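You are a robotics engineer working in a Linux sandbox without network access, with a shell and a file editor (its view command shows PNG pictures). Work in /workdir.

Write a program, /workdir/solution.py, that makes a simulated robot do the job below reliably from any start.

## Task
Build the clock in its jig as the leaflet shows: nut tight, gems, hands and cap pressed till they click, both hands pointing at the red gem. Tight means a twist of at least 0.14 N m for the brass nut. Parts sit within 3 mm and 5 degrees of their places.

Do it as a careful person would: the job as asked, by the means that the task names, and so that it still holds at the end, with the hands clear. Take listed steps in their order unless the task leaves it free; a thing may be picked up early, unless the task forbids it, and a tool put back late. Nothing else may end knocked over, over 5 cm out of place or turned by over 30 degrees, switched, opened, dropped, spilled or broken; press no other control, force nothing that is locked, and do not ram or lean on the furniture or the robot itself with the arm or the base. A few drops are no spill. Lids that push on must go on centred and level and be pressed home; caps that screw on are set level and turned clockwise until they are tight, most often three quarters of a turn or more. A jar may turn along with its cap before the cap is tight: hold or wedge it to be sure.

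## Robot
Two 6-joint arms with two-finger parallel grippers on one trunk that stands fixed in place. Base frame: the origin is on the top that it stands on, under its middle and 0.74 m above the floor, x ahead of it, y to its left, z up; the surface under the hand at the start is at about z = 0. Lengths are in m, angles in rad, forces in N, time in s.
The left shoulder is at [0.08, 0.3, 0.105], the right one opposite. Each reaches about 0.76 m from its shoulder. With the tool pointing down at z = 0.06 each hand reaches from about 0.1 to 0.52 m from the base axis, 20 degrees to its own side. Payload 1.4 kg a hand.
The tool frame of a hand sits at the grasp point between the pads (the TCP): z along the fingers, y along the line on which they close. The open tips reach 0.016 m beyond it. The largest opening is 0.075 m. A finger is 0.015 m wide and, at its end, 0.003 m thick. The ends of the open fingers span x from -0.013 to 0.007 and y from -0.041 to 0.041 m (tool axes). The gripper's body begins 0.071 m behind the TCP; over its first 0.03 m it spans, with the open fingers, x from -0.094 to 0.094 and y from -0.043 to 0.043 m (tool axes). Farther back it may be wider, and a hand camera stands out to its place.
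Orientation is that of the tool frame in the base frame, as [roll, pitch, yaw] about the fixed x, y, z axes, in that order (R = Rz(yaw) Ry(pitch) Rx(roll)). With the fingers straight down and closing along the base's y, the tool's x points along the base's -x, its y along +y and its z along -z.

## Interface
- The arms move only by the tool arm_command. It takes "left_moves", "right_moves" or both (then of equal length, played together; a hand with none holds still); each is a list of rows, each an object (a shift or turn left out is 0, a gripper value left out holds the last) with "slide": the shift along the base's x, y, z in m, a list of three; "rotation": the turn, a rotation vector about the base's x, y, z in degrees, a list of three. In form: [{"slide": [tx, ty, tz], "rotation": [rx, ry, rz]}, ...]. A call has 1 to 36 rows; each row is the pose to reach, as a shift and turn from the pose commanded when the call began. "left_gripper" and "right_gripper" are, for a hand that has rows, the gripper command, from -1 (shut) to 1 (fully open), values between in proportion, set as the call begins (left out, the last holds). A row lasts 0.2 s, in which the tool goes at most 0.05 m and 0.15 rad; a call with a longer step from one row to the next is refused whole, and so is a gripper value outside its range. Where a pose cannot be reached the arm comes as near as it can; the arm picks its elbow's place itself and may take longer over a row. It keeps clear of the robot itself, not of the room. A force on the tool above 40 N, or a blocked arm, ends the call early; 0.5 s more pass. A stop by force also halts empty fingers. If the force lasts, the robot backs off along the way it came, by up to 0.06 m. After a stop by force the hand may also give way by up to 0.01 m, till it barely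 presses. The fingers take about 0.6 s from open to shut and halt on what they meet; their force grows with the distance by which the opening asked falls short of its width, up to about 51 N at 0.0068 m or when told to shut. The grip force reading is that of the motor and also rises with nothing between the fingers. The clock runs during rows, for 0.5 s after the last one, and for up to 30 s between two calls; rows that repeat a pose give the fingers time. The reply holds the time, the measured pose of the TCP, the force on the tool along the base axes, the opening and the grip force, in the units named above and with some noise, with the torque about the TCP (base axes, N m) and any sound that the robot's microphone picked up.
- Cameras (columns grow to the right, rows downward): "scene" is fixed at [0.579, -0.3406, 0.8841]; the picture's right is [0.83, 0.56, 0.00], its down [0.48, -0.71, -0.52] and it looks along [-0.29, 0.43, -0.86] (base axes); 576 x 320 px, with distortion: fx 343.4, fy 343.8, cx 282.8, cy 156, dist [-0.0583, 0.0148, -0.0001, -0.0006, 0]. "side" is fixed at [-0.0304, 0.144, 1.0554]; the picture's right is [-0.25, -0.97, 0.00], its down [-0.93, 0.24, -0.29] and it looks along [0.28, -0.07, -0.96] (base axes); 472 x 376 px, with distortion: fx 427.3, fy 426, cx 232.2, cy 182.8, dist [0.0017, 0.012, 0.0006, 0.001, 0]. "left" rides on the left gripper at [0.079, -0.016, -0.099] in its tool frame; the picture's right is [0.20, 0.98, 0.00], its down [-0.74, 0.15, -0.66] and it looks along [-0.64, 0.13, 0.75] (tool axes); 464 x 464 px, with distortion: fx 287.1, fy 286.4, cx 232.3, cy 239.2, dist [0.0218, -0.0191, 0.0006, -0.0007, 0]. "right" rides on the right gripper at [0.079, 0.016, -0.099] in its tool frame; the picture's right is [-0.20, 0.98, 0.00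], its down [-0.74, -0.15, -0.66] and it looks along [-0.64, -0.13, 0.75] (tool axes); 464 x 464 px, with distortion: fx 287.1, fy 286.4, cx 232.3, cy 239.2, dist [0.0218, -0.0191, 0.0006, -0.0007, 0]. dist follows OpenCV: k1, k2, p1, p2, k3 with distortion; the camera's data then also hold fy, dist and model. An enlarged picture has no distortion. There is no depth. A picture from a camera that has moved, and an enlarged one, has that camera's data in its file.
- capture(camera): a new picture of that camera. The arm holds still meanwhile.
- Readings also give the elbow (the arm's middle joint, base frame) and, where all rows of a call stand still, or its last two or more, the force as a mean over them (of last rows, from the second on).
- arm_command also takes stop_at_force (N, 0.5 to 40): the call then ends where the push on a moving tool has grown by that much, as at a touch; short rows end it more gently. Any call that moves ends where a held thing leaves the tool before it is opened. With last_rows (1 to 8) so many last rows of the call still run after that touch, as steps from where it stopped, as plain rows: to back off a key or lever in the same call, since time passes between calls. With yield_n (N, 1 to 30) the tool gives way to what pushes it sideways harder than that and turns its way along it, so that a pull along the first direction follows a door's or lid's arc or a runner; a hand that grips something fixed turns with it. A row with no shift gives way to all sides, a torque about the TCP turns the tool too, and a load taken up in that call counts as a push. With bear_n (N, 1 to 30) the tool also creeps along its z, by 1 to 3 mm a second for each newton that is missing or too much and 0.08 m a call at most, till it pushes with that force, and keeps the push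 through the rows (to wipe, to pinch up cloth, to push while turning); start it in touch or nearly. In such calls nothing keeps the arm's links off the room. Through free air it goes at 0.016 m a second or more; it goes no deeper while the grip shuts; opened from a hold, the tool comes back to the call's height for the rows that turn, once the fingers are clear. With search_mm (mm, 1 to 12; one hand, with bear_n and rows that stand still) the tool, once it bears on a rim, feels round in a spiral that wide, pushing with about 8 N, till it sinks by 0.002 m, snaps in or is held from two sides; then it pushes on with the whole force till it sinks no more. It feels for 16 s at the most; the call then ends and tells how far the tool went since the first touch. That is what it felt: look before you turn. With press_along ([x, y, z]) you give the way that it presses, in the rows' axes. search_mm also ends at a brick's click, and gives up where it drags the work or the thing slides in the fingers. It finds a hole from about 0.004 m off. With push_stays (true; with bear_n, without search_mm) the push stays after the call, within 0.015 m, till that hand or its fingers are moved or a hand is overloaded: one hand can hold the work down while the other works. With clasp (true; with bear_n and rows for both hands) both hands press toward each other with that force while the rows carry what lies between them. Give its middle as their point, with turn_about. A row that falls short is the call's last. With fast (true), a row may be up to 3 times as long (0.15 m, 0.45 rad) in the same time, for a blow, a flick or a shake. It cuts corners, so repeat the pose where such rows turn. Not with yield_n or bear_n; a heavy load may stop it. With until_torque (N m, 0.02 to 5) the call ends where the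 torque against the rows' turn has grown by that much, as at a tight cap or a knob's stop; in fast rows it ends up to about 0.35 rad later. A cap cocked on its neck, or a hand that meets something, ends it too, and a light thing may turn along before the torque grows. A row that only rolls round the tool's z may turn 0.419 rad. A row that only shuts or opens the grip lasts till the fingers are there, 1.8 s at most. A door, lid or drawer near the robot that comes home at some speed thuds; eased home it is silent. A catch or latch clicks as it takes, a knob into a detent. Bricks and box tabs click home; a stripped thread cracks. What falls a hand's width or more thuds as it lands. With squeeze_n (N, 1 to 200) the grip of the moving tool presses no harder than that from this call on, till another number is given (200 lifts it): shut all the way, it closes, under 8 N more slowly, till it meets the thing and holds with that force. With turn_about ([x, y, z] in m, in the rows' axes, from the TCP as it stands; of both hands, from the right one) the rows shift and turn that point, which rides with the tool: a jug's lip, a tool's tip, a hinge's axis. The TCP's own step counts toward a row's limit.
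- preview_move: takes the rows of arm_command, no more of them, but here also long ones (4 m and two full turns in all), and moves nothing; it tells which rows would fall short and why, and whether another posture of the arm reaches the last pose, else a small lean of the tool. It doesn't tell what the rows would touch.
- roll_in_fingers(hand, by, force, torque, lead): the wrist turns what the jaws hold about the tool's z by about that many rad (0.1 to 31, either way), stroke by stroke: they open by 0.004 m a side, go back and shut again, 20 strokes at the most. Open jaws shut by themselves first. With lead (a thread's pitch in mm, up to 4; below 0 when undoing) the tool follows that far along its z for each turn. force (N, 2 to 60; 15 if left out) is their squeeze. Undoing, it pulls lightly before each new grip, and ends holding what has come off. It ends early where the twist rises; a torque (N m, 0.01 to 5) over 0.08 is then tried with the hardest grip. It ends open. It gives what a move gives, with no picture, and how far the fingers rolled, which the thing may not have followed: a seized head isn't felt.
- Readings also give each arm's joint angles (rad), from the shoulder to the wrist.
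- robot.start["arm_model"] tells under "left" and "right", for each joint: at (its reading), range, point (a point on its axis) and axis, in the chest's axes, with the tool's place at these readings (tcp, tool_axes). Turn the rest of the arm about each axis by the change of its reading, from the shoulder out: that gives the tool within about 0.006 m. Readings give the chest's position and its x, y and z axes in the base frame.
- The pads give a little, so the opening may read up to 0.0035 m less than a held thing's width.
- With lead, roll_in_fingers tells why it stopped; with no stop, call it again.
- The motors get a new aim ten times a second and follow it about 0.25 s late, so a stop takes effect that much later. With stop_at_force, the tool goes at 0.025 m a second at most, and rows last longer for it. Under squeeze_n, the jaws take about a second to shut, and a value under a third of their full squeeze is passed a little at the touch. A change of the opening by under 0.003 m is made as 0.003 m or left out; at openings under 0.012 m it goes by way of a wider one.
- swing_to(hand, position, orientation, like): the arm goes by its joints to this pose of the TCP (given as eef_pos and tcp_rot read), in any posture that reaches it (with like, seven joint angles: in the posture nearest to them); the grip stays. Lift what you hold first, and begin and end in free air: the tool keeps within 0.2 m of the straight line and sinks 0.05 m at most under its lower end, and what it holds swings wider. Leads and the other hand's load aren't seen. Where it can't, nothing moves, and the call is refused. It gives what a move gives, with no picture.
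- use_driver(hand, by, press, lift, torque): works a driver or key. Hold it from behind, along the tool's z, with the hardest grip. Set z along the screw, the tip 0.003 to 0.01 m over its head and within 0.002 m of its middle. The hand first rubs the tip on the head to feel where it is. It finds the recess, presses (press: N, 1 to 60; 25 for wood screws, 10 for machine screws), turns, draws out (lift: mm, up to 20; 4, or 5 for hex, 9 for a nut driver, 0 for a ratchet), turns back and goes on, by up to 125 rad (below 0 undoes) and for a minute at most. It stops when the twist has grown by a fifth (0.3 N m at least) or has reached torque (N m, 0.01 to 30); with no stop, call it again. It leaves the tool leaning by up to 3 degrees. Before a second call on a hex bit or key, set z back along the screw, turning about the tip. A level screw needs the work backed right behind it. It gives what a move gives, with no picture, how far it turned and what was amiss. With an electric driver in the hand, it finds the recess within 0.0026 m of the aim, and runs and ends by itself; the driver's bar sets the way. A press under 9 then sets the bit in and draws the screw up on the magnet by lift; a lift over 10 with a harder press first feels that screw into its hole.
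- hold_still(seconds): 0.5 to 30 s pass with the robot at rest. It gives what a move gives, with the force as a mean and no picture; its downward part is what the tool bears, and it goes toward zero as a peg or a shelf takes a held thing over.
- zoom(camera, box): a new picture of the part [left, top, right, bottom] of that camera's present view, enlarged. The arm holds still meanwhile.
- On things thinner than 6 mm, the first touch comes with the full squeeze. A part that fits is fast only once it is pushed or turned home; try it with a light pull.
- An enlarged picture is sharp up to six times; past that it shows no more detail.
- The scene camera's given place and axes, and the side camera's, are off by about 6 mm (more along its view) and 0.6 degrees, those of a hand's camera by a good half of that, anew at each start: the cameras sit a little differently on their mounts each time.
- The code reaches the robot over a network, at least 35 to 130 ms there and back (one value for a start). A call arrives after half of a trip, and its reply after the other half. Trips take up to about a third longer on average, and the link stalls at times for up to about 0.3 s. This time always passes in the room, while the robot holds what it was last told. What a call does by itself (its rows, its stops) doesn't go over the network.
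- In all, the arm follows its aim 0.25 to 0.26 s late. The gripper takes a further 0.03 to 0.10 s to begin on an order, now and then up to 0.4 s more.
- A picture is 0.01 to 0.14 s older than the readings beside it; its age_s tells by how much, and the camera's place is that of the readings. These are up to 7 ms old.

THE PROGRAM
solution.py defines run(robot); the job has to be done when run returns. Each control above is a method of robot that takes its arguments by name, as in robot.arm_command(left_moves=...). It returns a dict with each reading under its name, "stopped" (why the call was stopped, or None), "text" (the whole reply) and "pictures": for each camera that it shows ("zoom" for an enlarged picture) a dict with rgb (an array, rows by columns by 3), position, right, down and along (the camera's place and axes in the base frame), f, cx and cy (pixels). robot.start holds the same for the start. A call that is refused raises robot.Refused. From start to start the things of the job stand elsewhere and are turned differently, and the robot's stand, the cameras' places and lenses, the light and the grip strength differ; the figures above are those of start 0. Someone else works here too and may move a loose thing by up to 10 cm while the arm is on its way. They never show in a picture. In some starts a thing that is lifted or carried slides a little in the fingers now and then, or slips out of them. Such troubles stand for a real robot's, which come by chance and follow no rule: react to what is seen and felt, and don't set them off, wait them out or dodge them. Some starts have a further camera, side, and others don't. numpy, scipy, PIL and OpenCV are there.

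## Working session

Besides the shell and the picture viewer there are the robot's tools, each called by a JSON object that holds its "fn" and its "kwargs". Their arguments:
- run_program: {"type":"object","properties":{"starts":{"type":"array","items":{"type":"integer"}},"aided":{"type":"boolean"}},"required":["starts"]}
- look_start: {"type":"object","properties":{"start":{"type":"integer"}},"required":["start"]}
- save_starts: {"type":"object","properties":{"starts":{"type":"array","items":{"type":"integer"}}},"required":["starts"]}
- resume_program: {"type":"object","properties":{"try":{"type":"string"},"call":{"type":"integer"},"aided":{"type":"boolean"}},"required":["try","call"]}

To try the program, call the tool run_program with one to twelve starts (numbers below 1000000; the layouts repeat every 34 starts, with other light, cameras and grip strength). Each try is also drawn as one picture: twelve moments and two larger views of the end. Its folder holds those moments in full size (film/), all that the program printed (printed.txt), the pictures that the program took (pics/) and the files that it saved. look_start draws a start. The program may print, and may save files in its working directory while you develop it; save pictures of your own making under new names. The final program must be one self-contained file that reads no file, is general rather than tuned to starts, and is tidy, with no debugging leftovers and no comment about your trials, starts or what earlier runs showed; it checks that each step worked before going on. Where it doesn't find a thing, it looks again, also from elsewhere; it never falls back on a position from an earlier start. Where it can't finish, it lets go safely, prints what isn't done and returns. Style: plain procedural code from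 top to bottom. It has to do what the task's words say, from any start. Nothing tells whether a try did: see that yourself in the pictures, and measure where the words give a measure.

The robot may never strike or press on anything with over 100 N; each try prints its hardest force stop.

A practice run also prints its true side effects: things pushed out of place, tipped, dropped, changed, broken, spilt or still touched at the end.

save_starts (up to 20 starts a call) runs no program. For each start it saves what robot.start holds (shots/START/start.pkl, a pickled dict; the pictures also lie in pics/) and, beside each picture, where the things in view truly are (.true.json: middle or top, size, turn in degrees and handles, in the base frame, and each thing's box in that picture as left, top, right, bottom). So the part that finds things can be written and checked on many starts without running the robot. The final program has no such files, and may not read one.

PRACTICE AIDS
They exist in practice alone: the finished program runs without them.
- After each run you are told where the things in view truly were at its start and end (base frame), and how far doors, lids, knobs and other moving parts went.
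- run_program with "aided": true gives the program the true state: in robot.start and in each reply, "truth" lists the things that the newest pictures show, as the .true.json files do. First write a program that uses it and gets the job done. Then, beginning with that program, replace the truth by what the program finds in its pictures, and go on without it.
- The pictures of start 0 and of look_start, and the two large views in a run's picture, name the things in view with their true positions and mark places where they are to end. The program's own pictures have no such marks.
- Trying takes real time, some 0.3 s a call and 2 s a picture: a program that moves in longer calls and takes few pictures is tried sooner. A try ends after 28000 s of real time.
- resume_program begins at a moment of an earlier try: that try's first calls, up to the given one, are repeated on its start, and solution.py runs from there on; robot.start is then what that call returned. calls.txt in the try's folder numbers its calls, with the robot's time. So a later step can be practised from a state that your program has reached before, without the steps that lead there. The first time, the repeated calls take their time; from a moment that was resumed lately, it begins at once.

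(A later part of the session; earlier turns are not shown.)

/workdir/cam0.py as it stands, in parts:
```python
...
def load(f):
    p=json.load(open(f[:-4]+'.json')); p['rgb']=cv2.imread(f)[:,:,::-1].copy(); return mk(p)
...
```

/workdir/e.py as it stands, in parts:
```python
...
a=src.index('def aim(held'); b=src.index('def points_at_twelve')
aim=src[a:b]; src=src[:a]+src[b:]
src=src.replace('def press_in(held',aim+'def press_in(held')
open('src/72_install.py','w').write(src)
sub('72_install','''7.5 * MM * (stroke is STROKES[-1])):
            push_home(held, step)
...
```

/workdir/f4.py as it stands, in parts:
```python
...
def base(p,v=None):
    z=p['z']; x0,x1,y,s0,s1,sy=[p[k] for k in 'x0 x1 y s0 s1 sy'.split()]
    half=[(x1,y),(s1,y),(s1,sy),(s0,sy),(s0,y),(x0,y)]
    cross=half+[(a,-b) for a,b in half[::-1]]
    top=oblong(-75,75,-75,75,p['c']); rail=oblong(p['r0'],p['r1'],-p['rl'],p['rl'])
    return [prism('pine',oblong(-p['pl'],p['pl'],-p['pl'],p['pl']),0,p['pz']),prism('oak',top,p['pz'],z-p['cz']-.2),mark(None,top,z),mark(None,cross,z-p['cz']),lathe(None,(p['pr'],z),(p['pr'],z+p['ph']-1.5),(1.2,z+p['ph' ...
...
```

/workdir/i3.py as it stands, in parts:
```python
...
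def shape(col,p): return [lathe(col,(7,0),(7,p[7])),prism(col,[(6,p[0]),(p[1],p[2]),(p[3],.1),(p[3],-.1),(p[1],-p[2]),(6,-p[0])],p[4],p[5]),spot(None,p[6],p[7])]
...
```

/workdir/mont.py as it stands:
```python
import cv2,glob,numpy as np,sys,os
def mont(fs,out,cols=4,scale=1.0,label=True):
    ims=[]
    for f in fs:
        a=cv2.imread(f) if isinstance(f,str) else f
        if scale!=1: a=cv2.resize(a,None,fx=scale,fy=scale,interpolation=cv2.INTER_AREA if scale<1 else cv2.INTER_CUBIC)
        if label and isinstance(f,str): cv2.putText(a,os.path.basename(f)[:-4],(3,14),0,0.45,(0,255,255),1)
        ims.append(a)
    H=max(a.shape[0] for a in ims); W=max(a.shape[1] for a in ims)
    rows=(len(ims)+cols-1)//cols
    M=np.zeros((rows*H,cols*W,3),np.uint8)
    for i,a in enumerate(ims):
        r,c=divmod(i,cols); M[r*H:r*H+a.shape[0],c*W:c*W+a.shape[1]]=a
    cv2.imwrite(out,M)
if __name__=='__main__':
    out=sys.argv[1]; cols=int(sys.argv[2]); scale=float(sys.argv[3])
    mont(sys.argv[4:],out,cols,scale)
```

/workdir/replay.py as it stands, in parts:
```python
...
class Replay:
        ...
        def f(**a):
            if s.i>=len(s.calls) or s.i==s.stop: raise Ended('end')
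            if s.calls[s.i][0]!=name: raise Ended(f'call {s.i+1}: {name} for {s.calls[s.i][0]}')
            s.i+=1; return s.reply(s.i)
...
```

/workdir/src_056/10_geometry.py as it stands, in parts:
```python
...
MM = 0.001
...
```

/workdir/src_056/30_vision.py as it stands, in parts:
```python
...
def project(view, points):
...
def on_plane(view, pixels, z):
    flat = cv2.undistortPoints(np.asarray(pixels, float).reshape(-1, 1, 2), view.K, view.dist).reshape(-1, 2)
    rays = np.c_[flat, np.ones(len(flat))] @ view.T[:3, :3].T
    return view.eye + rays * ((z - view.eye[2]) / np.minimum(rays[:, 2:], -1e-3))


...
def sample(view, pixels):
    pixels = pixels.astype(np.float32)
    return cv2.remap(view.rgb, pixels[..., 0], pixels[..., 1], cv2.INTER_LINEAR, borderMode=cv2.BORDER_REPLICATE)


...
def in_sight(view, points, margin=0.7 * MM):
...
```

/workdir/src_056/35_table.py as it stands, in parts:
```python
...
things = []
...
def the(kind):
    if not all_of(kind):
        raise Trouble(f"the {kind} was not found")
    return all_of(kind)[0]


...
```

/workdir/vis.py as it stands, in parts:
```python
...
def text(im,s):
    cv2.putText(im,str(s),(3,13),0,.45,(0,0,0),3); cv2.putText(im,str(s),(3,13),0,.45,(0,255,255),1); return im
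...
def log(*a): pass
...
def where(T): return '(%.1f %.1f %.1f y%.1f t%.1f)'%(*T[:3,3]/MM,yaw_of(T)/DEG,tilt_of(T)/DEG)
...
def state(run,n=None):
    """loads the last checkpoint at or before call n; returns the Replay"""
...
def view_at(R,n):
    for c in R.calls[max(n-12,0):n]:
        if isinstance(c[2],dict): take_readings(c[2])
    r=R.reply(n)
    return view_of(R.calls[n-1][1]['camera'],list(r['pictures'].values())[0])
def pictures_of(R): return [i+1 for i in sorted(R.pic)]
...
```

View /workdir/v/a.png

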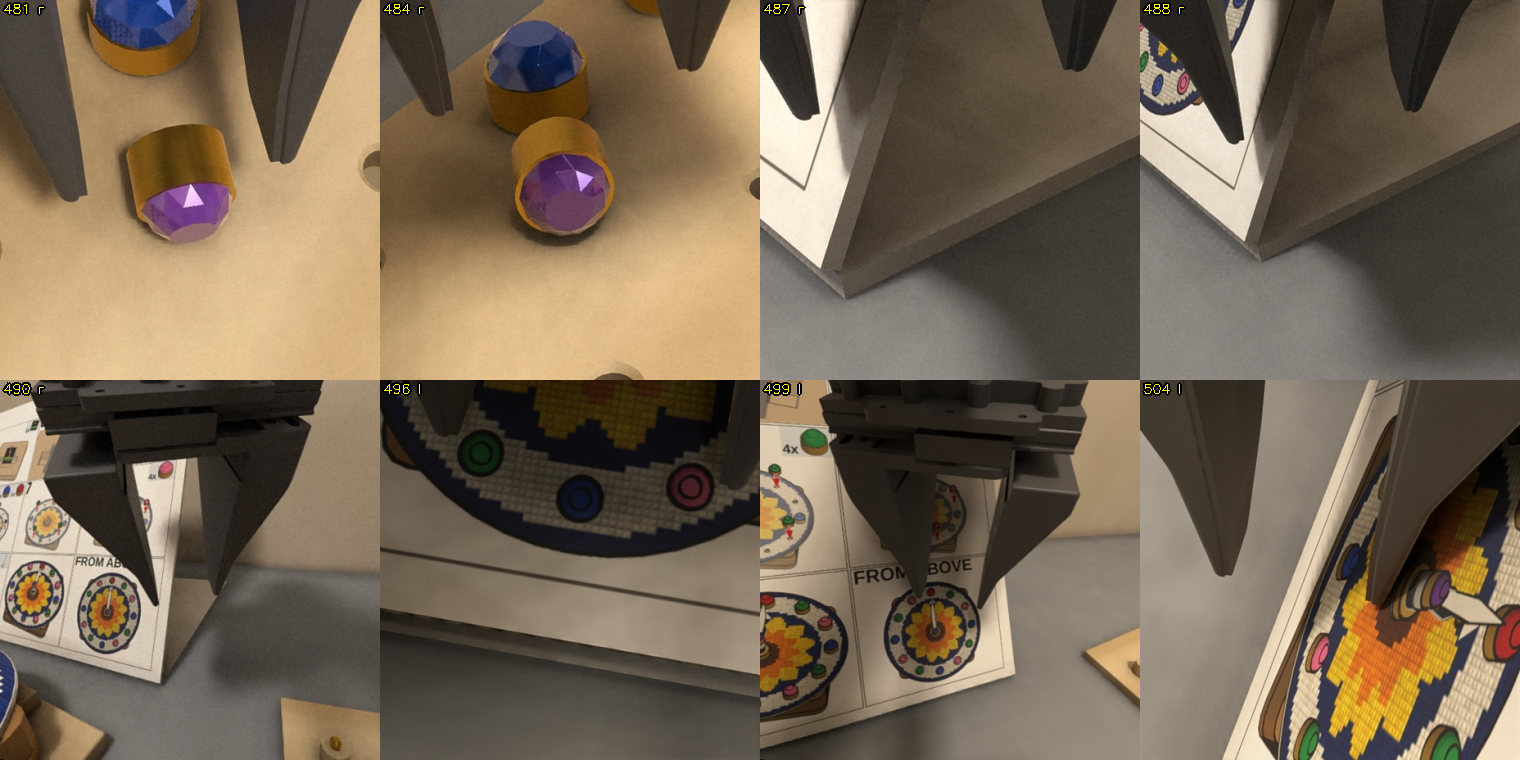

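```bash
cd /workdir && cat > z20.py <<'E'
from vis import *
R=state('057_start77',490)
print(where(the('base').T))
for n,(u,v) in ((490,(162,302)),(499,(253,292)),(487,(847-760,297))):
    view=view_at(R,n); h,w=view.rgb.shape[:2]
    p=np.array([w-1-u*w/380,h-1-v*h/380]); print(n,on_plane(view,p,0.0)/MM, view.eye/MM)
view=view_at(R,499); print(on_plane(view,np.array([463-0,463-(742-380)*464/380]),0)/MM)
E
python3 z20.py; python3 - <<'E'
import sys; sys.path.insert(0,'/workdir')
import cv2
from mont import mont
mont([cv2.imread(f'/workdir/shots/{s}/pics/000_scene.png') if cv2.imread(f'/workdir/shots/{s}/pics/000_scene.png') is not None else None for s in (9,11,14,0)],'/workdir/v/a.png',2)
E
ls shots/9/pics
```

```text
(351.7 115.4 -1.2 y-3.5 t0.0)
490 [[491.67   8.12   0.  ]] [376.01 -81.69 141.76]
499 [[496.03  -8.58   0.  ]] [394.56  90.44 166.94]
487 [[488.5    3.49   0.  ]] [ 440.74 -104.92   74.48]
[[493.55 165.62   0.  ]]
000_left.json
000_left.png
000_left.true.json
000_right.json
000_right.png
000_right.true.json
000_scene.json
000_scene.png
000_scene.true.json
000_side.json
000_side.png
000_side.true.json
```

View /workdir/v/a.png

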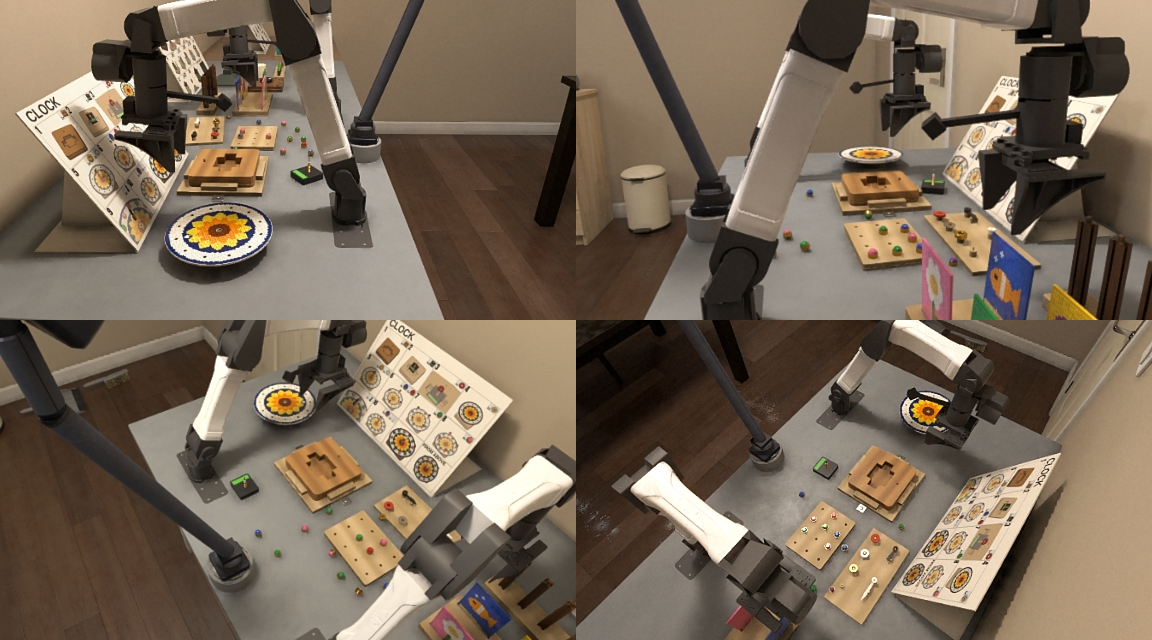

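```bash
cd /workdir && cat src/30_vision.py src/40_survey.py src/15_shapes.py
```

```text
# ---------------------------------------------------------------- pictures

# Hue and its spread in degrees; saturation where it starts, is full, and ends; brightness from and to (the table's is 1).
COLOURS = {
    "red": (358, 18, 0.30, 0.60, 2, 0.15, 9), "pink": (345, 25, 0.12, 0.32, 0.8, 0.25, 9),
    "blue": (228, 32, 0.12, 0.42, 2, 0.12, 9), "green": (120, 52, 0.15, 0.42, 2, 0.1, 9),
    "purple": (295, 40, 0.12, 0.38, 2, 0.12, 9), "jewel": (230, 146, 0.12, 0.40, 2, 0.12, 9), "label": (108, 16, 0.30, 0.55, 2, 0.35, 9),
    "rubber": (5, 11, 0.45, 0.70, 2, 0.3, 9), "brass": (40, 14, 0.22, 0.82, 2, 0.15, 9),
    "steel": (0, 999, -1, 0, 0.27, 0.3, 9), "black": (0, 999, -1, 0, 0.4, 0, 0.55), "white": (0, 999, -1, 0, 0.22, 0.85, 9),
    "pine": (35, 10, 0.18, 0.32, 0.55, 0.4, 9), "oak": (29, 8, 0.40, 0.56, 0.78, 0.25, 9),
    "navy": (228, 25, 0.15, 0.40, 2, 0.1, 1.3), "yellow": (56, 14, 0.22, 0.50, 2, 0.4, 9),
    "orange": (29, 13, 0.30, 0.58, 2, 0.6, 9), "brown": (20, 13, 0.30, 0.55, 2, 0.1, 1.0),
}

mount_given = {}
mount_error = {hand: np.zeros(6) for hand in HANDS}
table_colour = {}


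def camera_pose(picture):
    axes = np.array([picture["right"], picture["down"], picture["along"]], float).T
    return pose(Rotation.from_matrix(axes).as_matrix(), picture["position"])


def mount(hand):
    return nudged(np.eye(4), mount_error[hand]) @ mount_given[hand]


def view_of(hand, picture):
    view = Record(camera=hand, raw=picture["rgb"].astype(np.float32), q=motor_angles(hand, read_pose[hand]),
                  K=np.array([[picture["f"], 0, picture["cx"]], [0, picture.get("fy", picture["f"]), picture["cy"]], [0, 0, 1]]),
                  dist=np.array(picture.get("dist", np.zeros(5)), float), gripper=gripper_shape(reading[hand + "_finger_gap"]))
    return refreshed(view)


def refreshed(view):
    """Applies what is known by now of the arm, the camera's mount and its colour cast."""
    view.rgb = view.raw / table_colour.get(view.camera, np.float32(130))
    view.tool = pose_at(view.camera, view.q)
    view.T = view.tool @ mount(view.camera)
    view.eye = view.T[:3, 3]
    return view


def project(view, points):
    local = (np.asarray(points, float) - view.eye) @ view.T[:3, :3]
    flat = local[..., :2] / np.maximum(local[..., 2:], 1e-3)
    x, y = flat[..., 0], flat[..., 1]
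    k1, k2, p1, p2 = view.dist[:4]
    r2 = np.minimum(x * x + y * y, 2.0)
    grow = 1 + k1 * r2 + k2 * r2 * r2
    bent = np.stack([x * grow + 2 * p1 * x * y + p2 * (r2 + 2 * x * x), y * grow + 2 * p2 * x * y + p1 * (r2 + 2 * y * y)], -1)
    return bent * view.K.diagonal()[:2] + view.K[:2, 2]


def on_plane(view, pixels, z):
    flat = cv2.undistortPoints(np.asarray(pixels, float).reshape(-1, 1, 2), view.K, view.dist).reshape(-1, 2)
    rays = np.c_[flat, np.ones(len(flat))] @ view.T[:3, :3].T
    return view.eye + rays * ((z - view.eye[2]) / np.minimum(rays[:, 2:], -1e-3))


def pixel_size(view, point):
    return max((point - view.eye) @ view.T[:3, 2], 0.02) / view.K[0, 0]


def sample(view, pixels):
    pixels = pixels.astype(np.float32)
    return cv2.remap(view.rgb, pixels[..., 0], pixels[..., 1], cv2.INTER_LINEAR, borderMode=cv2.BORDER_REPLICATE)


def standing_out(tone, window):
    """From 0 to 1: how far each pixel rises over its surroundings in the window."""
    tone = tone.astype(np.float32)
    return np.clip((tone - cv2.morphologyEx(tone, cv2.MORPH_OPEN, np.ones(window, np.uint8)) - 0.08) / 0.25, 0, 1)


def likeness(rgb, colour, window=(1, 99)):
    """From 0 to 1: how well each pixel has this colour. Pale and black also have to stand out within the window."""
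    if colour == "pale":
        return standing_out(np.log(rgb.min(-1) + 0.05), window)
    hue, spread, faint, full, vivid, dark, bright = COLOURS[colour]
    h, s, v = np.moveaxis(cv2.cvtColor(np.ascontiguousarray(rgb, np.float32), cv2.COLOR_RGB2HSV), -1, 0)
    v = np.log(np.maximum(v, 0.01))
    margins = [(spread - np.abs((h - hue + 180) % 360 - 180)) / 6, (s - faint) / (full - faint) - 0.5, (vivid - s) / 0.12,
               (v - float(np.log(dark + 0.002))) / 0.5, (float(np.log(bright)) - v) / 0.5]
    return np.clip(np.min(margins, axis=0) + 0.5, 0, 1) * (standing_out(-v, window) if colour == "black" else 1)


def contrast(rgb, colour):
    """From 0 to 1: how much paler, or else darker, each pixel is than those right round it. Soft shadows don't count."""
    tone = np.log(rgb.min(-1) + 0.05) if colour == "pale" else -np.log(rgb.max(-1) + 0.05)
    return np.clip(0.5 + (tone - cv2.GaussianBlur(tone, (0, 0), 4)) / 0.15, 0, 1)


def blocked(eye, points, solids, margin=0.0, reach=1.0):
    """Which of the lines of sight from the eye to the points meet one of the solids."""
    hit = np.zeros(len(points), bool)
    for piece in solids:
        if piece.planes is not None:
            rate = (points - eye) @ piece.planes[:, :3].T + 1e-15
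            crossing = (margin - piece.planes[:, 3] - piece.planes[:, :3] @ eye) / rate
            hit |= np.where(rate < 0, crossing, 0).max(1) < np.minimum(np.where(rate > 0, crossing, 9).min(1), reach)
    return hit


def in_sight(view, points, margin=0.7 * MM):
    pixels = project(view, points)
    seen = np.all((pixels > 2) & (pixels < np.array(view.rgb.shape[1::-1]) - 3), axis=1)
    if view.gripper:
        back = inverse(view.tool)
        seen[seen] = ~blocked(placed(back, view.eye), placed(back, points[seen]), view.gripper, margin)
    return seen


# ---------------------------------------------------------------- fitting a shape to a picture

def outline_of(view, shape, T, count=300):
    """Points on the edges of the shape that face the camera, with their outward normals in the picture and colours."""
    eye = placed(inverse(T), view.eye)
    loops = []
    for piece in shape:
        corners = piece.points
        if piece.planes is not None:
            corners = corners[cv2.convexHull(project(view, placed(T, corners)).astype(np.float32), clockwise=True, returnPoints=False)[:, 0]]
        elif eye[2] < corners[0, 2]:
            continue
        corners = np.r_[corners, corners[:1]]
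        loops.append((piece, corners, np.r_[0, np.cumsum(np.linalg.norm(np.diff(corners, axis=0), axis=1))]))
    spacing = max(sum(way[-1] for _, _, way in loops) / count, 1.5 * pixel_size(view, T[:3, 3]))
    points, normals, colours = [], [], []
    for piece, corners, way in loops:
        at = np.arange(min(spacing, way[-1]) / 2, way[-1], spacing)
        here, ahead = (np.stack([np.interp(s, way, c) for c in corners.T], 1) for s in (at, at + 0.01 * MM))
        others = [other for other in shape if other is not piece]
        free = ~blocked(eye, here, others, -0.1 * MM)
        if piece.colour:
            free &= ~blocked(eye, here, [other for other in others if other.colour == piece.colour and piece.planes is not None], 0.1 * MM, 9)
        along = unit(project(view, placed(T, ahead[free])) - project(view, placed(T, here[free])))
        points.append(placed(T, here[free]))
        normals.append(along[:, ::-1] * [-1, 1])
        colours += [piece.colour or ""] * free.sum()
    return np.concatenate(points), np.concatenate(normals), np.array(colours)


def grid(reach, step):
    """Shifts within reach along each axis."""
    axes = [np.arange(-np.floor(r / step + 0.01), np.floor(r / step + 0.01) + 1) * step for r in reach]
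    return np.stack(np.meshgrid(*axes), -1).reshape(-1, 3)


def open_pixels(view):
    """1 where the picture shows something other than the gripper."""
    mask = np.ones(view.rgb.shape[:2], np.uint8)
    for piece in view.gripper:
        cv2.fillConvexPoly(mask, cv2.convexHull(project(view, placed(view.tool, piece.points)).round().astype(np.int32)), 0)
    return cv2.erode(mask, np.ones((5, 5), np.uint8))


def match(view, shape, starts, shifts, step, count=120, rate=likeness):
    """Tries each start with each shift. For each start: how well the colours fill the outline, and the best pose."""
    width = max(0.7 * step / pixel_size(view, starts[0][:3, 3]), 1.0)
    visible = open_pixels(view).astype(np.float32)
    maps = {colour: cv2.GaussianBlur(rate(view.rgb, colour), (0, 0), 0.5 * width) for colour in {piece.colour for piece in shape} - {None}}
    found = []
    for T in starts:
        points, normals, colours = outline_of(view, shape, T, count)
        total, seen = 0.0, 0.0
        for colour in set(colours) - {""}:
            pixels = project(view, points[colours == colour] + shifts[:, None]).astype(np.float32)
            across = (normals[colours == colour] * width).astype(np.float32)
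            inner, outer, shown = (cv2.remap(image, at, None, cv2.INTER_LINEAR) for image, at in
                                   ((maps[colour], pixels - across), (maps[colour], pixels + across), (visible, pixels)))
            total, seen = total + np.sum((inner - outer) * shown, axis=1), seen + shown.sum(1)
        score = total / np.maximum(seen, 0.6 * np.sum(colours != "") + 1e-9)
        found.append((score.max(), shifted(T, shifts[score.argmax()])))
    return sorted(found, key=lambda entry: -entry[0])


def seek_edges(view, pixels, normals, colours, reach):
    """How far along each normal the picture's edge lies, within reach, and from 0 to 1 how clear it is."""
    step = max(reach / 8, 0.5)
    half, side = max(int(round(0.9 / step)), 1), 6
    offsets = np.arange(-int(reach / step) - 1 - side, int(reach / step) + 2 + side) * step
    lines = pixels[:, None] + normals[:, None] * offsets[:, None]
    rgb = np.mean([sample(view, lines + k * step * normals[:, None, ::-1] * [-1, 1]) for k in (-1, 0, 1)], axis=0)
    tone = np.log(rgb + 0.12)
    tone -= 0.6 * tone.mean(-1, keepdims=True)
    score = np.linalg.norm(np.roll(tone, half, 1) - np.roll(tone, -half, 1), axis=-1)[:, side:-side]
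    weight = np.full(score.shape, 0.7)
    for colour in set(colours) - {""}:
        like = likeness(rgb[colours == colour], colour)
        fall = np.mean([np.roll(like, k, 1) - np.roll(like, -k, 1) for k in range(half, side + 1)], axis=0)[:, side:-side]
        weight[colours == colour] = np.clip(0.15 + 1.7 * fall, 0.02, 1)
    offsets, rows = offsets[side:-side], np.arange(len(score))
    peaks = (score[:, 1:-1] >= score[:, :-2]) & (score[:, 1:-1] >= score[:, 2:])
    strength = (score / (score + 0.08) * weight)[:, 1:-1] * peaks
    best = np.argmax(strength * np.exp(-0.7 * (offsets[1:-1] / reach) ** 2), axis=1)
    before, peak, after = (score[rows, best + i] for i in range(3))
    fraction = np.clip(0.5 * (after - before) / (2 * peak - before - after + 1e-9), -0.5, 0.5)
    return offsets[best + 1] + fraction * step, np.clip(1.6 * strength[rows, best], 0, 1)


def fit(views, shape, start, slack, reach, axes=np.eye(3), count=300, expected=None, size_doubt=0.0):
    """Moves the shape from start till its edges lie on those in the views.

    slack: how far (rad and m, about and along the axes) it may lie from the expected pose, or else from start.
    reach: how far edges are sought at first. The result's quality runs from 0 to 1.
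    """
    prior = np.eye(8)  # the last two unknowns are how much blur swells all outlines, and how much larger the thing looks than it is
    prior[:6, :6] = np.kron(np.eye(2), axes.T) / np.asarray(slack)[:, None]
    T = start
    for scale in (1, 1, 0.6, 0.4, 0.25, 0.15, 0.1, 0.1):
        rows, misses, weights, spans = [], [], [], []
        for view in views:
            points, normals, colours = outline_of(view, shape, T, count)
            seen = in_sight(view, points)
            if seen.sum() < 8:
                continue
            points, normals, colours = points[seen], normals[seen], colours[seen]
            pixels = project(view, points)
            size = pixel_size(view, T[:3, 3])
            span = max(scale * reach / size, 1.5, 0.6 * MM / size)
            miss, clear = seek_edges(view, pixels, normals, colours, span)
            slope = np.stack([np.sum((project(view, points + 1e-5 * e) - pixels) * normals, 1) for e in np.eye(3)], 1) / 1e-5
            noise = max(0.7, 0.12 * MM / size)
            arms = points - T[:3, 3]
            swell = np.full(len(slope), max(0.2, 0.1 * MM / size))
            rows.append(np.c_[np.cross(arms, slope), slope, swell, size_doubt * np.sum(arms * slope, axis=1)] / noise)
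            misses.append(miss / noise)
            weights.append(clear)
            spans.append(np.full(len(miss), span / noise))
        if not rows:
            return Record(T=start, quality=0.0, knowledge=np.zeros((6, 6)))
        rows, misses, weights, spans = (np.concatenate(part) for part in (rows, misses, weights, spans))
        move, pull = np.zeros(8), prior.T @ prior @ np.r_[difference(start if expected is None else expected, T), 0, 0]
        for _ in range(4):
            trust = weights / (1 + ((misses - rows @ move) / (0.35 * spans)) ** 2)
            knowledge = rows.T @ (rows * trust[:, None])
            move = np.linalg.solve(knowledge + prior.T @ prior, rows.T @ (trust * misses) + pull)
        T = nudged(T, move)
    return Record(T=T, quality=float(np.mean(trust)), knowledge=knowledge[:6, :6])


# ---------------------------------------------------------------- calibration

fixes = []


def find_fingers(views):
    """Sets the camera's place on its hand by where the finger tips show."""
    shifts = []
    for view in views:
        tips, T, bare = view.gripper[:2], view.tool, Record(**{**vars(view), "gripper": []})
        start = match(bare, tips, [T], grid([0.010, 0.010, 0.020], 2 * MM) @ view.T[:3, :3].T, 2 * MM)[0][1]
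        found = fit([bare], tips, start, [1e-4] * 3 + [0.01] * 3, 2.5 * MM)
        if found.quality > 0.45:
            shifts.append((inverse(found.T) @ T)[:3, 3])
    if not shifts:
        raise Trouble(f"the {views[0].camera} camera does not show the fingers")
    mount_error[views[0].camera][3:] += np.median(shifts, axis=0)


def add_fix(view, thing, found):
    """Keeps where a view showed a thing that lies level at a known height."""
    spread = [0.2 * DEG] * 3 + [1 * MM + 0.003 * np.linalg.norm(found.T[:3, 3] - view.eye)] * 3
    covariance = 6 * np.linalg.inv(found.knowledge + np.eye(6)) + np.diag(spread) ** 2
    fixes.append(Record(hand=view.camera, q=view.q, thing=thing,
                        seen=inverse(view.T) @ found.T, weight=np.linalg.inv(np.linalg.cholesky(covariance))))


def calibrate():
    """Finds the errors of the arms and the tilts of their cameras with which all fixes agree, and where the things then lie."""
    seen = list({id(fix.thing): fix.thing for fix in fixes}.values())
    index = {id(thing): 30 + 3 * i for i, thing in enumerate(seen)}
    likely = np.tile(np.r_[[2.5 * DEG] * 6, [0.8 * DEG] * 2, 0.1 * DEG, [4 * MM] * 3, [0.3 * DEG] * 3], 2)

    def place(x, thing):
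        i = index[id(thing)]
        return level([x[i], x[i + 1], thing.T[2, 3]], x[i + 2])

    def misses(x):
        errors = {hand: x[15 * i:15 * i + 15] for i, hand in enumerate(HANDS)}
        feet = {hand: foot_of(hand, errors[hand][:12]) for hand in HANDS}
        mounts = {hand: pose(turn(errors[hand][12:]), mount_error[hand][3:]) @ mount_given[hand] for hand in HANDS}
        shown = np.array([feet[fix.hand] @ forward(fix.q + errors[fix.hand][:6]) @ mounts[fix.hand] @ fix.seen for fix in fixes])
        meant = np.array([place(x, fix.thing) for fix in fixes])
        apart = np.c_[turn_of(shown[:, :3, :3] @ meant[:, :3, :3].transpose(0, 2, 1)), (shown - meant)[:, :3, 3]]
        return np.concatenate([x[:30] / likely] + [fix.weight @ d for fix, d in zip(fixes, apart)])

    if not fixes:
        return
    x = np.concatenate([np.r_[arm_error[hand], mount_error[hand][:3]] for hand in HANDS] + [[*thing.T[:2, 3], yaw_of(thing.T)] for thing in seen])
    for loss in ("soft_l1", "cauchy"):
        x = least_squares(misses, x, loss=loss, f_scale=2.0, x_scale=0.01, max_nfev=15, ftol=1e-4).x
    for i, hand in enumerate(HANDS):
        arm_error[hand], mount_error[hand][:3] = x[15 * i:15 * i + 12], x[15 * i + 12:15 * i + 15]
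    for thing in seen:
        thing.T = place(x, thing)
    return misses(x)[30:].reshape(-1, 6)


# ---------------------------------------------------------------- finding the large things

# Colour by which it is first spotted, height of that colour, height of its foot, turns to try in degrees, least quality of a fit.
LARGE = {
    "dial": ("yellow", 0.034, PEDESTAL_TOP, range(0, 30, 6), 0.3),
    "base": ("oak", BASE_TOP, 0.0, range(-18, 19, 6), 0.4),
    "tray": ("pine", TRAY_TOP, 0.0, range(-90, 90, 9), 0.5),
    "board": ("pine", BOARD_TOP, 0.0, range(-45, 46, 6), 0.5),
}
PLATES = {"tray": "board", "board": "tray"}  # half hidden, each looks like the other
ROUGH, LEVEL = [6 * DEG] * 3 + [0.03] * 3, [1 * DEG, 1 * DEG, 6 * DEG, 0.01, 0.01, 4 * MM]


def learn_colour_cast(views):
    """Takes the grey of the table as white."""
    pixels = np.concatenate([view.raw[:len(view.raw) // 3:3, ::3].reshape(-1, 3) for view in views])
    pixels = pixels[pixels.max(1) > np.percentile(pixels.max(1), 30)] + 1
    grey = np.median(pixels[np.ptp(pixels, axis=1) < 0.25 * pixels.max(1)], axis=0)
    for _ in range(2):
        grey = np.median(pixels[np.ptp(np.log(pixels / grey), axis=1) < 0.1], axis=0)
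    table_colour[views[0].camera] = grey.astype(np.float32)


def patches(view, colour, z, least, most, sureness=0.6):
    """The middles of the patches of this colour that show between least and most square mm if they lie at height z."""
    mask = (likeness(view.rgb, colour, (25, 25)) > sureness) * open_pixels(view)
    _, _, stats, middles = cv2.connectedComponentsWithStats(mask)
    keep = np.nonzero(stats[1:, 4] > 3)[0] + 1
    points = on_plane(view, middles[keep], z) if len(keep) else []
    return [p for p, count in zip(points, stats[keep, 4]) if least < count * (pixel_size(view, p) / MM) ** 2 < most
            and -0.03 < p[0] < 0.6 and np.linalg.norm(p - view.eye) < 0.65]


def share_in_sight(view, shape, T):
    return np.mean(in_sight(view, outline_of(view, shape, T, 100)[0]))


def twelve_o_clock(view, T):
    """The dial's pose with x toward its white triangle, or None where that doesn't show."""
    turns = [T @ level((0, 0, 0), hour * np.pi / 6) for hour in range(12)]
    spots = np.array([placed(t, [[56 * MM, 0, 4 * MM]])[0] for t in turns])
    white = sample(view, project(view, spots)[None])[0].min(1) * in_sight(view, spots)
    best, second = np.argsort(-white)[:2]
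    return turns[best] if white[best] > max(0.7, 1.7 * white[second]) else None


def fit_large(view, kind, starts, slack, reach):
    """The best fit, or None. It counts for less the higher over its footing, or the lower, it would have to lie."""
    found = max((fit([view], SHAPES[kind], T, slack, reach) for T in starts), key=lambda f: f.quality)
    found.quality -= 0.02 * ((found.T[2, 3] - LARGE[kind][2]) / slack[5]) ** 2
    return found if found.quality > LARGE[kind][4] and share_in_sight(view, SHAPES[kind], found.T) > 0.55 else None


def refind(view, kind, T, slack, reach):
    """Looks for the thing within reach of T."""
    if (T[:3, 3] - view.eye) @ view.T[:3, 2] < 0.05 or share_in_sight(view, SHAPES[kind], T) < 0.45:
        return None
    if reach < 10 * MM:
        return fit_large(view, kind, [T], slack, reach)
    starts = [T @ level([0, 0, z * slack[5]], a * DEG) for z in (-0.7, 0, 0.7) for a in (-7, 0, 7)]
    ranked = match(view, SHAPES[kind], starts, grid([reach, reach, 0], reach / 6), reach / 6)
    return fit_large(view, kind, [T for _, T in ranked[:3]], slack, reach / 2.5)


def spot_large(view, kind, slack, taken):
    """The sightings of the thing anywhere in the view where the map of heights is not taken, the best one for each place."""
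    colour, top, foot, turns, _ = LARGE[kind]
    results, sightings = [], []
    for seed in patches(view, colour, top, 900, 50000):
        if height_at(taken, seed) == 0:
            starts = [level([*seed[:2], foot], a * DEG) for a in turns]
            score, best = match(view, SHAPES[kind], starts, grid([0.07, 0.07, 0], 0.01), 0.01, 80)[0]
            results.append(score > 0.15 and height_at(taken, best[:3, 3]) == 0 and refind(view, kind, best, slack, 0.03))
    for found in sorted(filter(None, results), key=lambda found: -found.quality):
        if all(np.linalg.norm((found.T - better.T)[:2, 3]) > 0.08 for better in sightings):
            sightings.append(found)
    if sightings and kind == "dial":
        T = twelve_o_clock(view, sightings[0].T)
        sightings = [] if T is None else [fit_large(view, kind, [T], slack, 2 * MM)]
    return list(filter(None, sightings))


def flat_at(T, z):
    return level([*T[:2, 3], z], yaw_of(T))


def find_large(views, kind, slack):
    """Notes the thing where most of the views show it, and none shows its look-alike more clearly."""
    taken = height_map(things)
    rivals = [rival for view in views if kind in PLATES and not all_of(PLATES[kind]) for rival in spot_large(view, PLATES[kind], slack, taken)]
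    sightings = [(view, found) for view in views for found in spot_large(view, kind, slack, taken) if not any(
        rival.quality > found.quality and np.linalg.norm((rival.T - found.T)[:2, 3]) < 0.08 for rival in rivals)]
    groups = [[(view, other) for view, other in sightings if np.linalg.norm((found.T - other.T)[:2, 3]) < 2 * slack[3]
               and abs(wrap(yaw_of(found.T) - yaw_of(other.T))) < 15 * DEG] for _, found in sightings]
    if groups:
        group = max(groups, key=lambda group: sum(found.quality ** 3 for _, found in group))
        thing = note(kind, flat_at(max(group, key=lambda entry: entry[1].quality)[1].T, LARGE[kind][2]))
        for view, found in group:
            add_fix(view, thing, found)
        calibrate()


def take_bearings(views, reaches):
    """Calibrates the arms on the large things in these views."""
    for reach in reaches:
        fixes.clear()
        for view in map(refreshed, views):
            for thing in things:
                slack = [2 * DEG] * 3 + [0.01] * 3 if reach < 10 * MM else [4 * DEG] * 3 + [0.02] * 3
                found = thing.kind in LARGE and refind(view, thing.kind, thing.T, slack, reach)
                if found:
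                    add_fix(view, thing, found)
        calibrate()
    for view in views:
        refreshed(view)


# ---------------------------------------------------------------- shapes: lists of convex solids and flat marks, in mm

def solid(colour, points):
    points = np.asarray(points, float) * MM
    planes = ConvexHull(points).equations
    return Record(colour=colour, points=points, planes=planes[np.unique(planes.round(5), axis=0, return_index=True)[1]])


def mark(colour, outline, z):
    """A flat patch that faces up. Its outline runs anticlockwise."""
    return Record(colour=colour, points=np.c_[np.asarray(outline)[:, :2], np.full(len(outline), z)] * MM, planes=None)


def lathe(colour, *rings, at=(0, 0)):
    return solid(colour, np.concatenate([circle(radius, z, 32) + [*at, 0] for radius, z in rings]))


def spot(colour, radius, z, at=(0, 0)):
    return mark(colour, circle(radius) + [*at, 0], z)


def oblong(x0, x1, y0, y1, corner=0.0):
    middles = ((x1 - corner, y1 - corner), (x0 + corner, y1 - corner), (x0 + corner, y0 + corner), (x1 - corner, y0 + corner))
    return np.array([(x + corner * np.cos(a), y + corner * np.sin(a)) for i, (x, y) in enumerate(middles)
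                     for a in (i + np.linspace(0, 1, 5 if corner else 1)) * np.pi / 2])


def prism(colour, outline, bottom, top):
    return solid(colour, [(x, y, z) for z in (bottom, top) for x, y in outline])


def mosaic(colour, inside, z, cell=2.8):
    """The patch of the dial's tiles whose middles pass the test inside(radius, angle)."""
    x, y = np.meshgrid(*2 * [(np.arange(68) - 33.5) * cell])
    tiles = np.kron(inside(np.hypot(x, y), np.arctan2(y, x)), np.ones((6, 6))).astype(np.uint8)
    outline = max(cv2.findContours(tiles, cv2.RETR_EXTERNAL, cv2.CHAIN_APPROX_SIMPLE)[0], key=len)[::-1, 0]
    return mark(colour, (np.round((outline + 0.5) / 6) - 34) * cell, z)
```

```bash
cd /workdir && cat > z21.py <<'E'
from vis import *
import os
runs={}
for d in sorted(glob.glob('runs/0[345]*_start*')):
    s=int(d.split('start')[1]); st=glob.glob(d+'/state_*.pkl')
    if st and os.path.exists(d+'/log.txt') and 'CHECKPOINT survey' in open(d+'/log.txt').read(): runs[s%34]=d[5:]
print(len(runs))
out={}
for l,run in sorted(runs.items()):
    n=min(int(f.split('_')[-1][:-4]) for f in glob.glob('runs/'+run+'/state_*.pkl'))
    R=state(run,n); base=the('base').T
    P=base[:3,3]*[1,1,0]+np.stack(np.meshgrid(np.arange(100,300,2),np.arange(-230,330,4),[0],indexing='ij'),-1)[:,:,0]*MM
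    ims=[]
    for k in pictures_of(R):
        if k>n: break
        v=view_at(R,k); ok=in_sight(v,P.reshape(-1,3),5*MM).reshape(P.shape[:2])&((P-v.eye)@v.T[:3,2]>0.05)
        im=sample(v,project(v,P)); im[~ok]=np.nan; ims.append(im)
    out[l]=(run,np.array(ims,np.float16))
pickle.dump(out,open('leaf.pkl','wb'))
E
time python3 z21.py && cat > z22.py <<'E'
from vis import *
import warnings; warnings.simplefilter('ignore')
out=pickle.load(open('leaf.pkl','rb')); ims=[]
for l,(run,a) in out.items():
    m=np.nan_to_num(np.nanmedian(a.astype(np.float32),0)); ims.append(text(cv2.resize(np.clip(m[::-1,::-1,::-1]*110,0,255).astype(np.uint8),(210,150)),f'{l} {np.isfinite(a[:,40,60,0]).sum()}'))
mont(ims,'v/a.png',7)
E
python3 z22.py
```

```text
34
real	0m16.088s
user	0m12.631s
sys	0m0.991s
Traceback (most recent call last):
  File "/workdir/z22.py", line 5, in <module>
    m=np.nan_to_num(np.nanmedian(a.astype(np.float32),0)); ims.append(text(cv2.resize(np.clip(m[::-1,::-1,::-1]*110,0,255).astype(np.uint8),(210,150)),f'{l} {np.isfinite(a[:,40,60,0]).sum()}'))
                                                                                              ~^^^^^^^^^^^^^^^^
IndexError: invalid index to scalar variable.
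```

View /workdir/v/a.png

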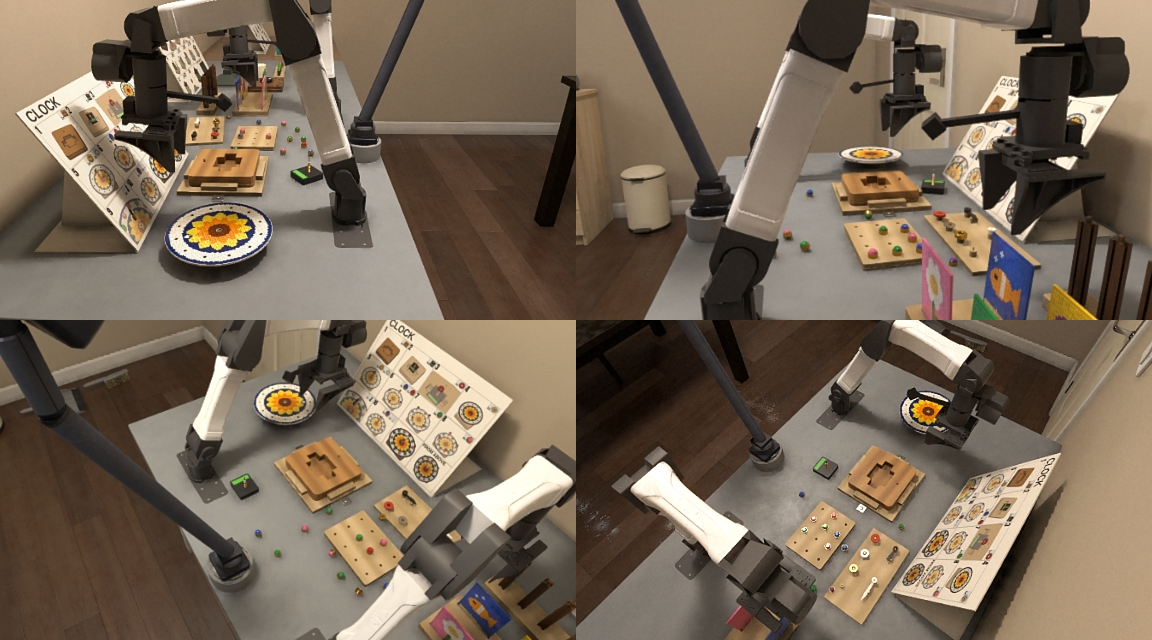

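```bash
cd /workdir && sed -i 's/for l,(run,a) in out.items():/for l,(run,A) in out.items():/; s/nanmedian(a.astype/nanmedian(A.astype/; s/isfinite(a\[/isfinite(A[/' z22.py && python3 - <<'E'
import pickle
o=pickle.load(open('/workdir/leaf.pkl','rb')); print([(l,r,a.shape[0]) for l,(r,a) in o.items()])
E
cat > z23.py <<'E'
from vis import *
for d in sorted(glob.glob('runs/05[67]_start*')):
    ns=sorted(int(f.split('_')[-1][:-4]) for f in glob.glob(d+'/state_*.pkl')); s=d[5:]
    for n in (ns[0],ns[2],ns[3],ns[-1]):
        st=pickle.load(open(d+'/state_%d.pkl'%n,'rb')); things[:]=st['things']; s+=' '+where(the('base').T)
    print(s,'dial',where(the('dial').T))
E
python3 z23.py; grep -n "move_jig\|fixed" src/75_dial.py
```

```text
[(0, '045_start136', 0), (1, '045_start137', 0), (2, '045_start138', 0), (3, '045_start139', 0), (4, '056_start174', 18), (5, '056_start175', 18), (6, '056_start176', 18), (7, '056_start177', 18), (8, '057_start178', 18), (9, '057_start77', 18), (10, '056_start180', 18), (11, '057_start181', 18), (12, '056_start182', 18), (13, '057_start183', 18), (14, '057_start184', 18), (15, '056_start185', 18), (16, '048_start152', 0), (17, '040_start51', 0), (18, '057_start154', 18), (19, '043_start53', 0), (20, '040_start54', 0), (21, '040_start55', 0), (22, '057_start158', 18), (23, '048_start159', 0), (24, '042_start58', 0), (25, '042_start59', 0), (26, '042_start60', 0), (27, '042_start61', 0), (28, '043_start62', 0), (29, '044_start63', 0), (30, '044_start64', 0), (31, '057_start167', 18), (32, '042_start66', 0), (33, '042_start101', 0)]
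056_start174 (346.4 227.0 0.0 y-0.7 t0.0) (347.3 225.9 -0.1 y-0.8 t0.1) (347.3 225.9 -0.1 y-0.8 t0.1) (347.5 226.9 -0.3 y-0.4 t0.2) dial (347.6 227.0 39.7 y-0.4 t0.2)
056_start175 (331.6 329.1 0.0 y-0.1 t0.0) (330.7 329.1 0.5 y0.1 t0.4) (330.7 329.1 0.5 y0.1 t0.4) (330.5 329.2 -1.3 y0.5 t0.4) dial (330.7 329.4 38.7 y0.5 t0.4)
056_start176 (331.2 324.2 0.0 y-0.9 t0.0) (330.3 324.4 0.0 y-0.7 t0.4) (330.3 324.4 0.0 y-0.7 t0.4) (331.9 322.4 -0.9 y-0.7 t0.3) dial (332.2 322.5 39.1 y-0.7 t0.3)
056_start177 (327.1 236.7 0.0 y0.5 t0.0) (326.3 236.0 -0.3 y0.3 t0.2) (326.3 236.0 -0.3 y0.3 t0.2) (326.1 235.8 -0.1 y1.1 t0.2) dial (326.2 235.9 39.9 y1.1 t0.2)
056_start178 (332.0 327.7 0.0 y-0.2 t0.0) (330.8 328.2 0.3 y0.1 t0.3) (330.8 328.2 0.3 y0.1 t0.3) (330.6 328.0 -0.2 y-0.3 t0.1) dial (330.6 328.0 39.8 y-0.3 t0.1)
056_start179 (348.6 113.3 0.0 y-3.2 t0.0) (351.5 112.5 -0.4 y-3.3 t0.5) (351.5 112.5 -0.4 y-3.3 t0.5) (351.6 113.6 -1.0 y-3.4 t0.1) dial (351.7 113.7 39.0 y-3.4 t0.1)
056_start180 (346.1 331.6 0.0 y-0.9 t0.0) (347.5 331.0 -0.0 y-0.9 t0.1) (347.5 331.0 -0.0 y-0.9 t0.1) (349.6 332.6 0.2 y-2.1 t0.1) dial (349.7 332.5 40.2 y-2.1 t0.1)
056_start181 (340.6 131.8 0.0 y0.1 t0.0) (341.7 130.8 -0.0 y0.0 t0.2) (341.7 130.8 -0.0 y0.0 t0.2) (341.7 130.8 -0.0 y0.0 t0.2) dial (341.8 130.9 40.0 y0.0 t0.2)
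056_start182 (330.2 138.3 0.0 y1.9 t0.0) (331.2 137.4 -0.1 y1.6 t0.3) (331.2 137.4 -0.1 y1.6 t0.3) (329.9 137.6 -0.3 y3.1 t0.2) dial (330.0 137.7 39.7 y3.1 t0.2)
056_start183 (326.1 127.4 0.0 y-1.3 t0.0) (328.4 126.8 -0.5 y-1.3 t0.4) (328.4 126.8 -0.5 y-1.3 t0.4) (327.9 128.5 -1.2 y-0.3 t0.3) dial (328.1 128.3 38.8 y-0.3 t0.3)
056_start184 (321.5 127.7 0.0 y-0.4 t0.0) (321.3 129.1 -0.3 y-0.3 t0.3) (321.3 129.1 -0.3 y-0.3 t0.3) (322.4 128.8 0.4 y-0.9 t0.5) dial (322.6 128.6 40.4 y-0.9 t0.5)
056_start185 (345.9 327.3 0.0 y-0.8 t0.0) (346.8 327.6 -0.3 y-0.6 t0.3) (346.8 327.6 -0.3 y-0.6 t0.3) (348.7 326.3 -0.4 y0.2 t0.2) dial (348.7 326.4 39.6 y0.2 t0.2)
057_start154 (331.3 138.9 0.0 y2.0 t0.0) (331.1 140.4 -0.0 y2.0 t0.1) (331.1 140.4 -0.0 y2.0 t0.1) (331.4 139.1 -1.0 y2.2 t0.2) dial (331.6 139.2 39.0 y2.2 t0.2)
057_start158 (341.3 179.4 0.0 y-0.1 t0.0) (341.5 178.5 0.3 y-0.2 t0.1) (341.5 178.5 0.3 y-0.2 t0.1) (341.6 178.0 -0.7 y-0.4 t0.4) dial (341.9 178.1 39.3 y-0.4 t0.4)
057_start167 (340.4 168.1 0.0 y-2.5 t0.0) (341.6 167.2 0.5 y-2.4 t0.2) (341.6 167.2 0.5 y-2.4 t0.2) (340.7 166.4 -0.5 y-2.3 t0.3) dial (340.9 166.5 39.5 y-2.3 t0.3)
057_start178 (332.0 327.3 0.0 y-0.3 t0.0) (331.7 326.5 0.5 y-0.0 t0.3) (331.7 326.5 0.5 y-0.0 t0.3) (332.4 326.0 0.7 y-1.8 t0.5) dial (332.7 326.3 40.7 y-1.8 t0.5)
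057_start181 (340.4 132.1 0.0 y0.1 t0.0) (342.4 131.9 0.4 y0.2 t0.2) (342.4 131.9 0.4 y0.2 t0.2) (341.0 133.1 -0.7 y-0.8 t0.3) dial (341.1 133.3 39.3 y-0.8 t0.3)
057_start183 (326.0 126.2 0.0 y-1.5 t0.0) (328.2 125.9 -0.3 y-1.3 t0.2) (328.2 125.9 -0.3 y-1.3 t0.2) (328.3 128.1 -0.4 y-1.5 t0.4) dial (328.3 127.8 39.6 y-1.5 t0.4)
057_start184 (321.5 128.0 0.0 y-0.3 t0.0) (320.3 128.8 0.4 y-0.3 t0.2) (320.3 128.8 0.4 y-0.3 t0.2) (320.3 128.8 0.4 y-0.3 t0.2) dial (320.4 128.8 40.4 y-0.3 t0.2)
057_start77 (349.8 113.4 0.0 y-3.0 t0.0) (352.4 111.9 0.0 y-3.0 t0.5) (352.4 111.9 0.0 y-3.0 t0.5) (352.2 114.5 -0.9 y-3.5 t0.4) dial (352.4 114.7 39.1 y-3.5 t0.4)
145:            dial.T, dial.fixed = seat.copy(), True
```

```bash
cd /workdir && cat > z22.py <<'E'
from vis import *
import warnings; warnings.simplefilter('ignore')
out=pickle.load(open('leaf.pkl','rb')); ims=[]
for l,(run,A) in out.items():
    if len(A):
        m=np.nan_to_num(np.nanmedian(A.astype(np.float32),0)); ims.append(text(cv2.resize(np.clip(m[::-1,::-1,::-1]*110,0,255).astype(np.uint8),(280,200)),f'{l} {np.isfinite(A[:,40,60,0]).sum()}'))
mont(ims,'v/a.png',5)
E
python3 z22.py; ls runs/049_start162/pics | head -3; ls runs/046_start150/pics | head -3
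```

```text
000_left.json
000_left.png
000_right.jsonls: cannot access 'runs/046_start150/pics': No such file or directory
```

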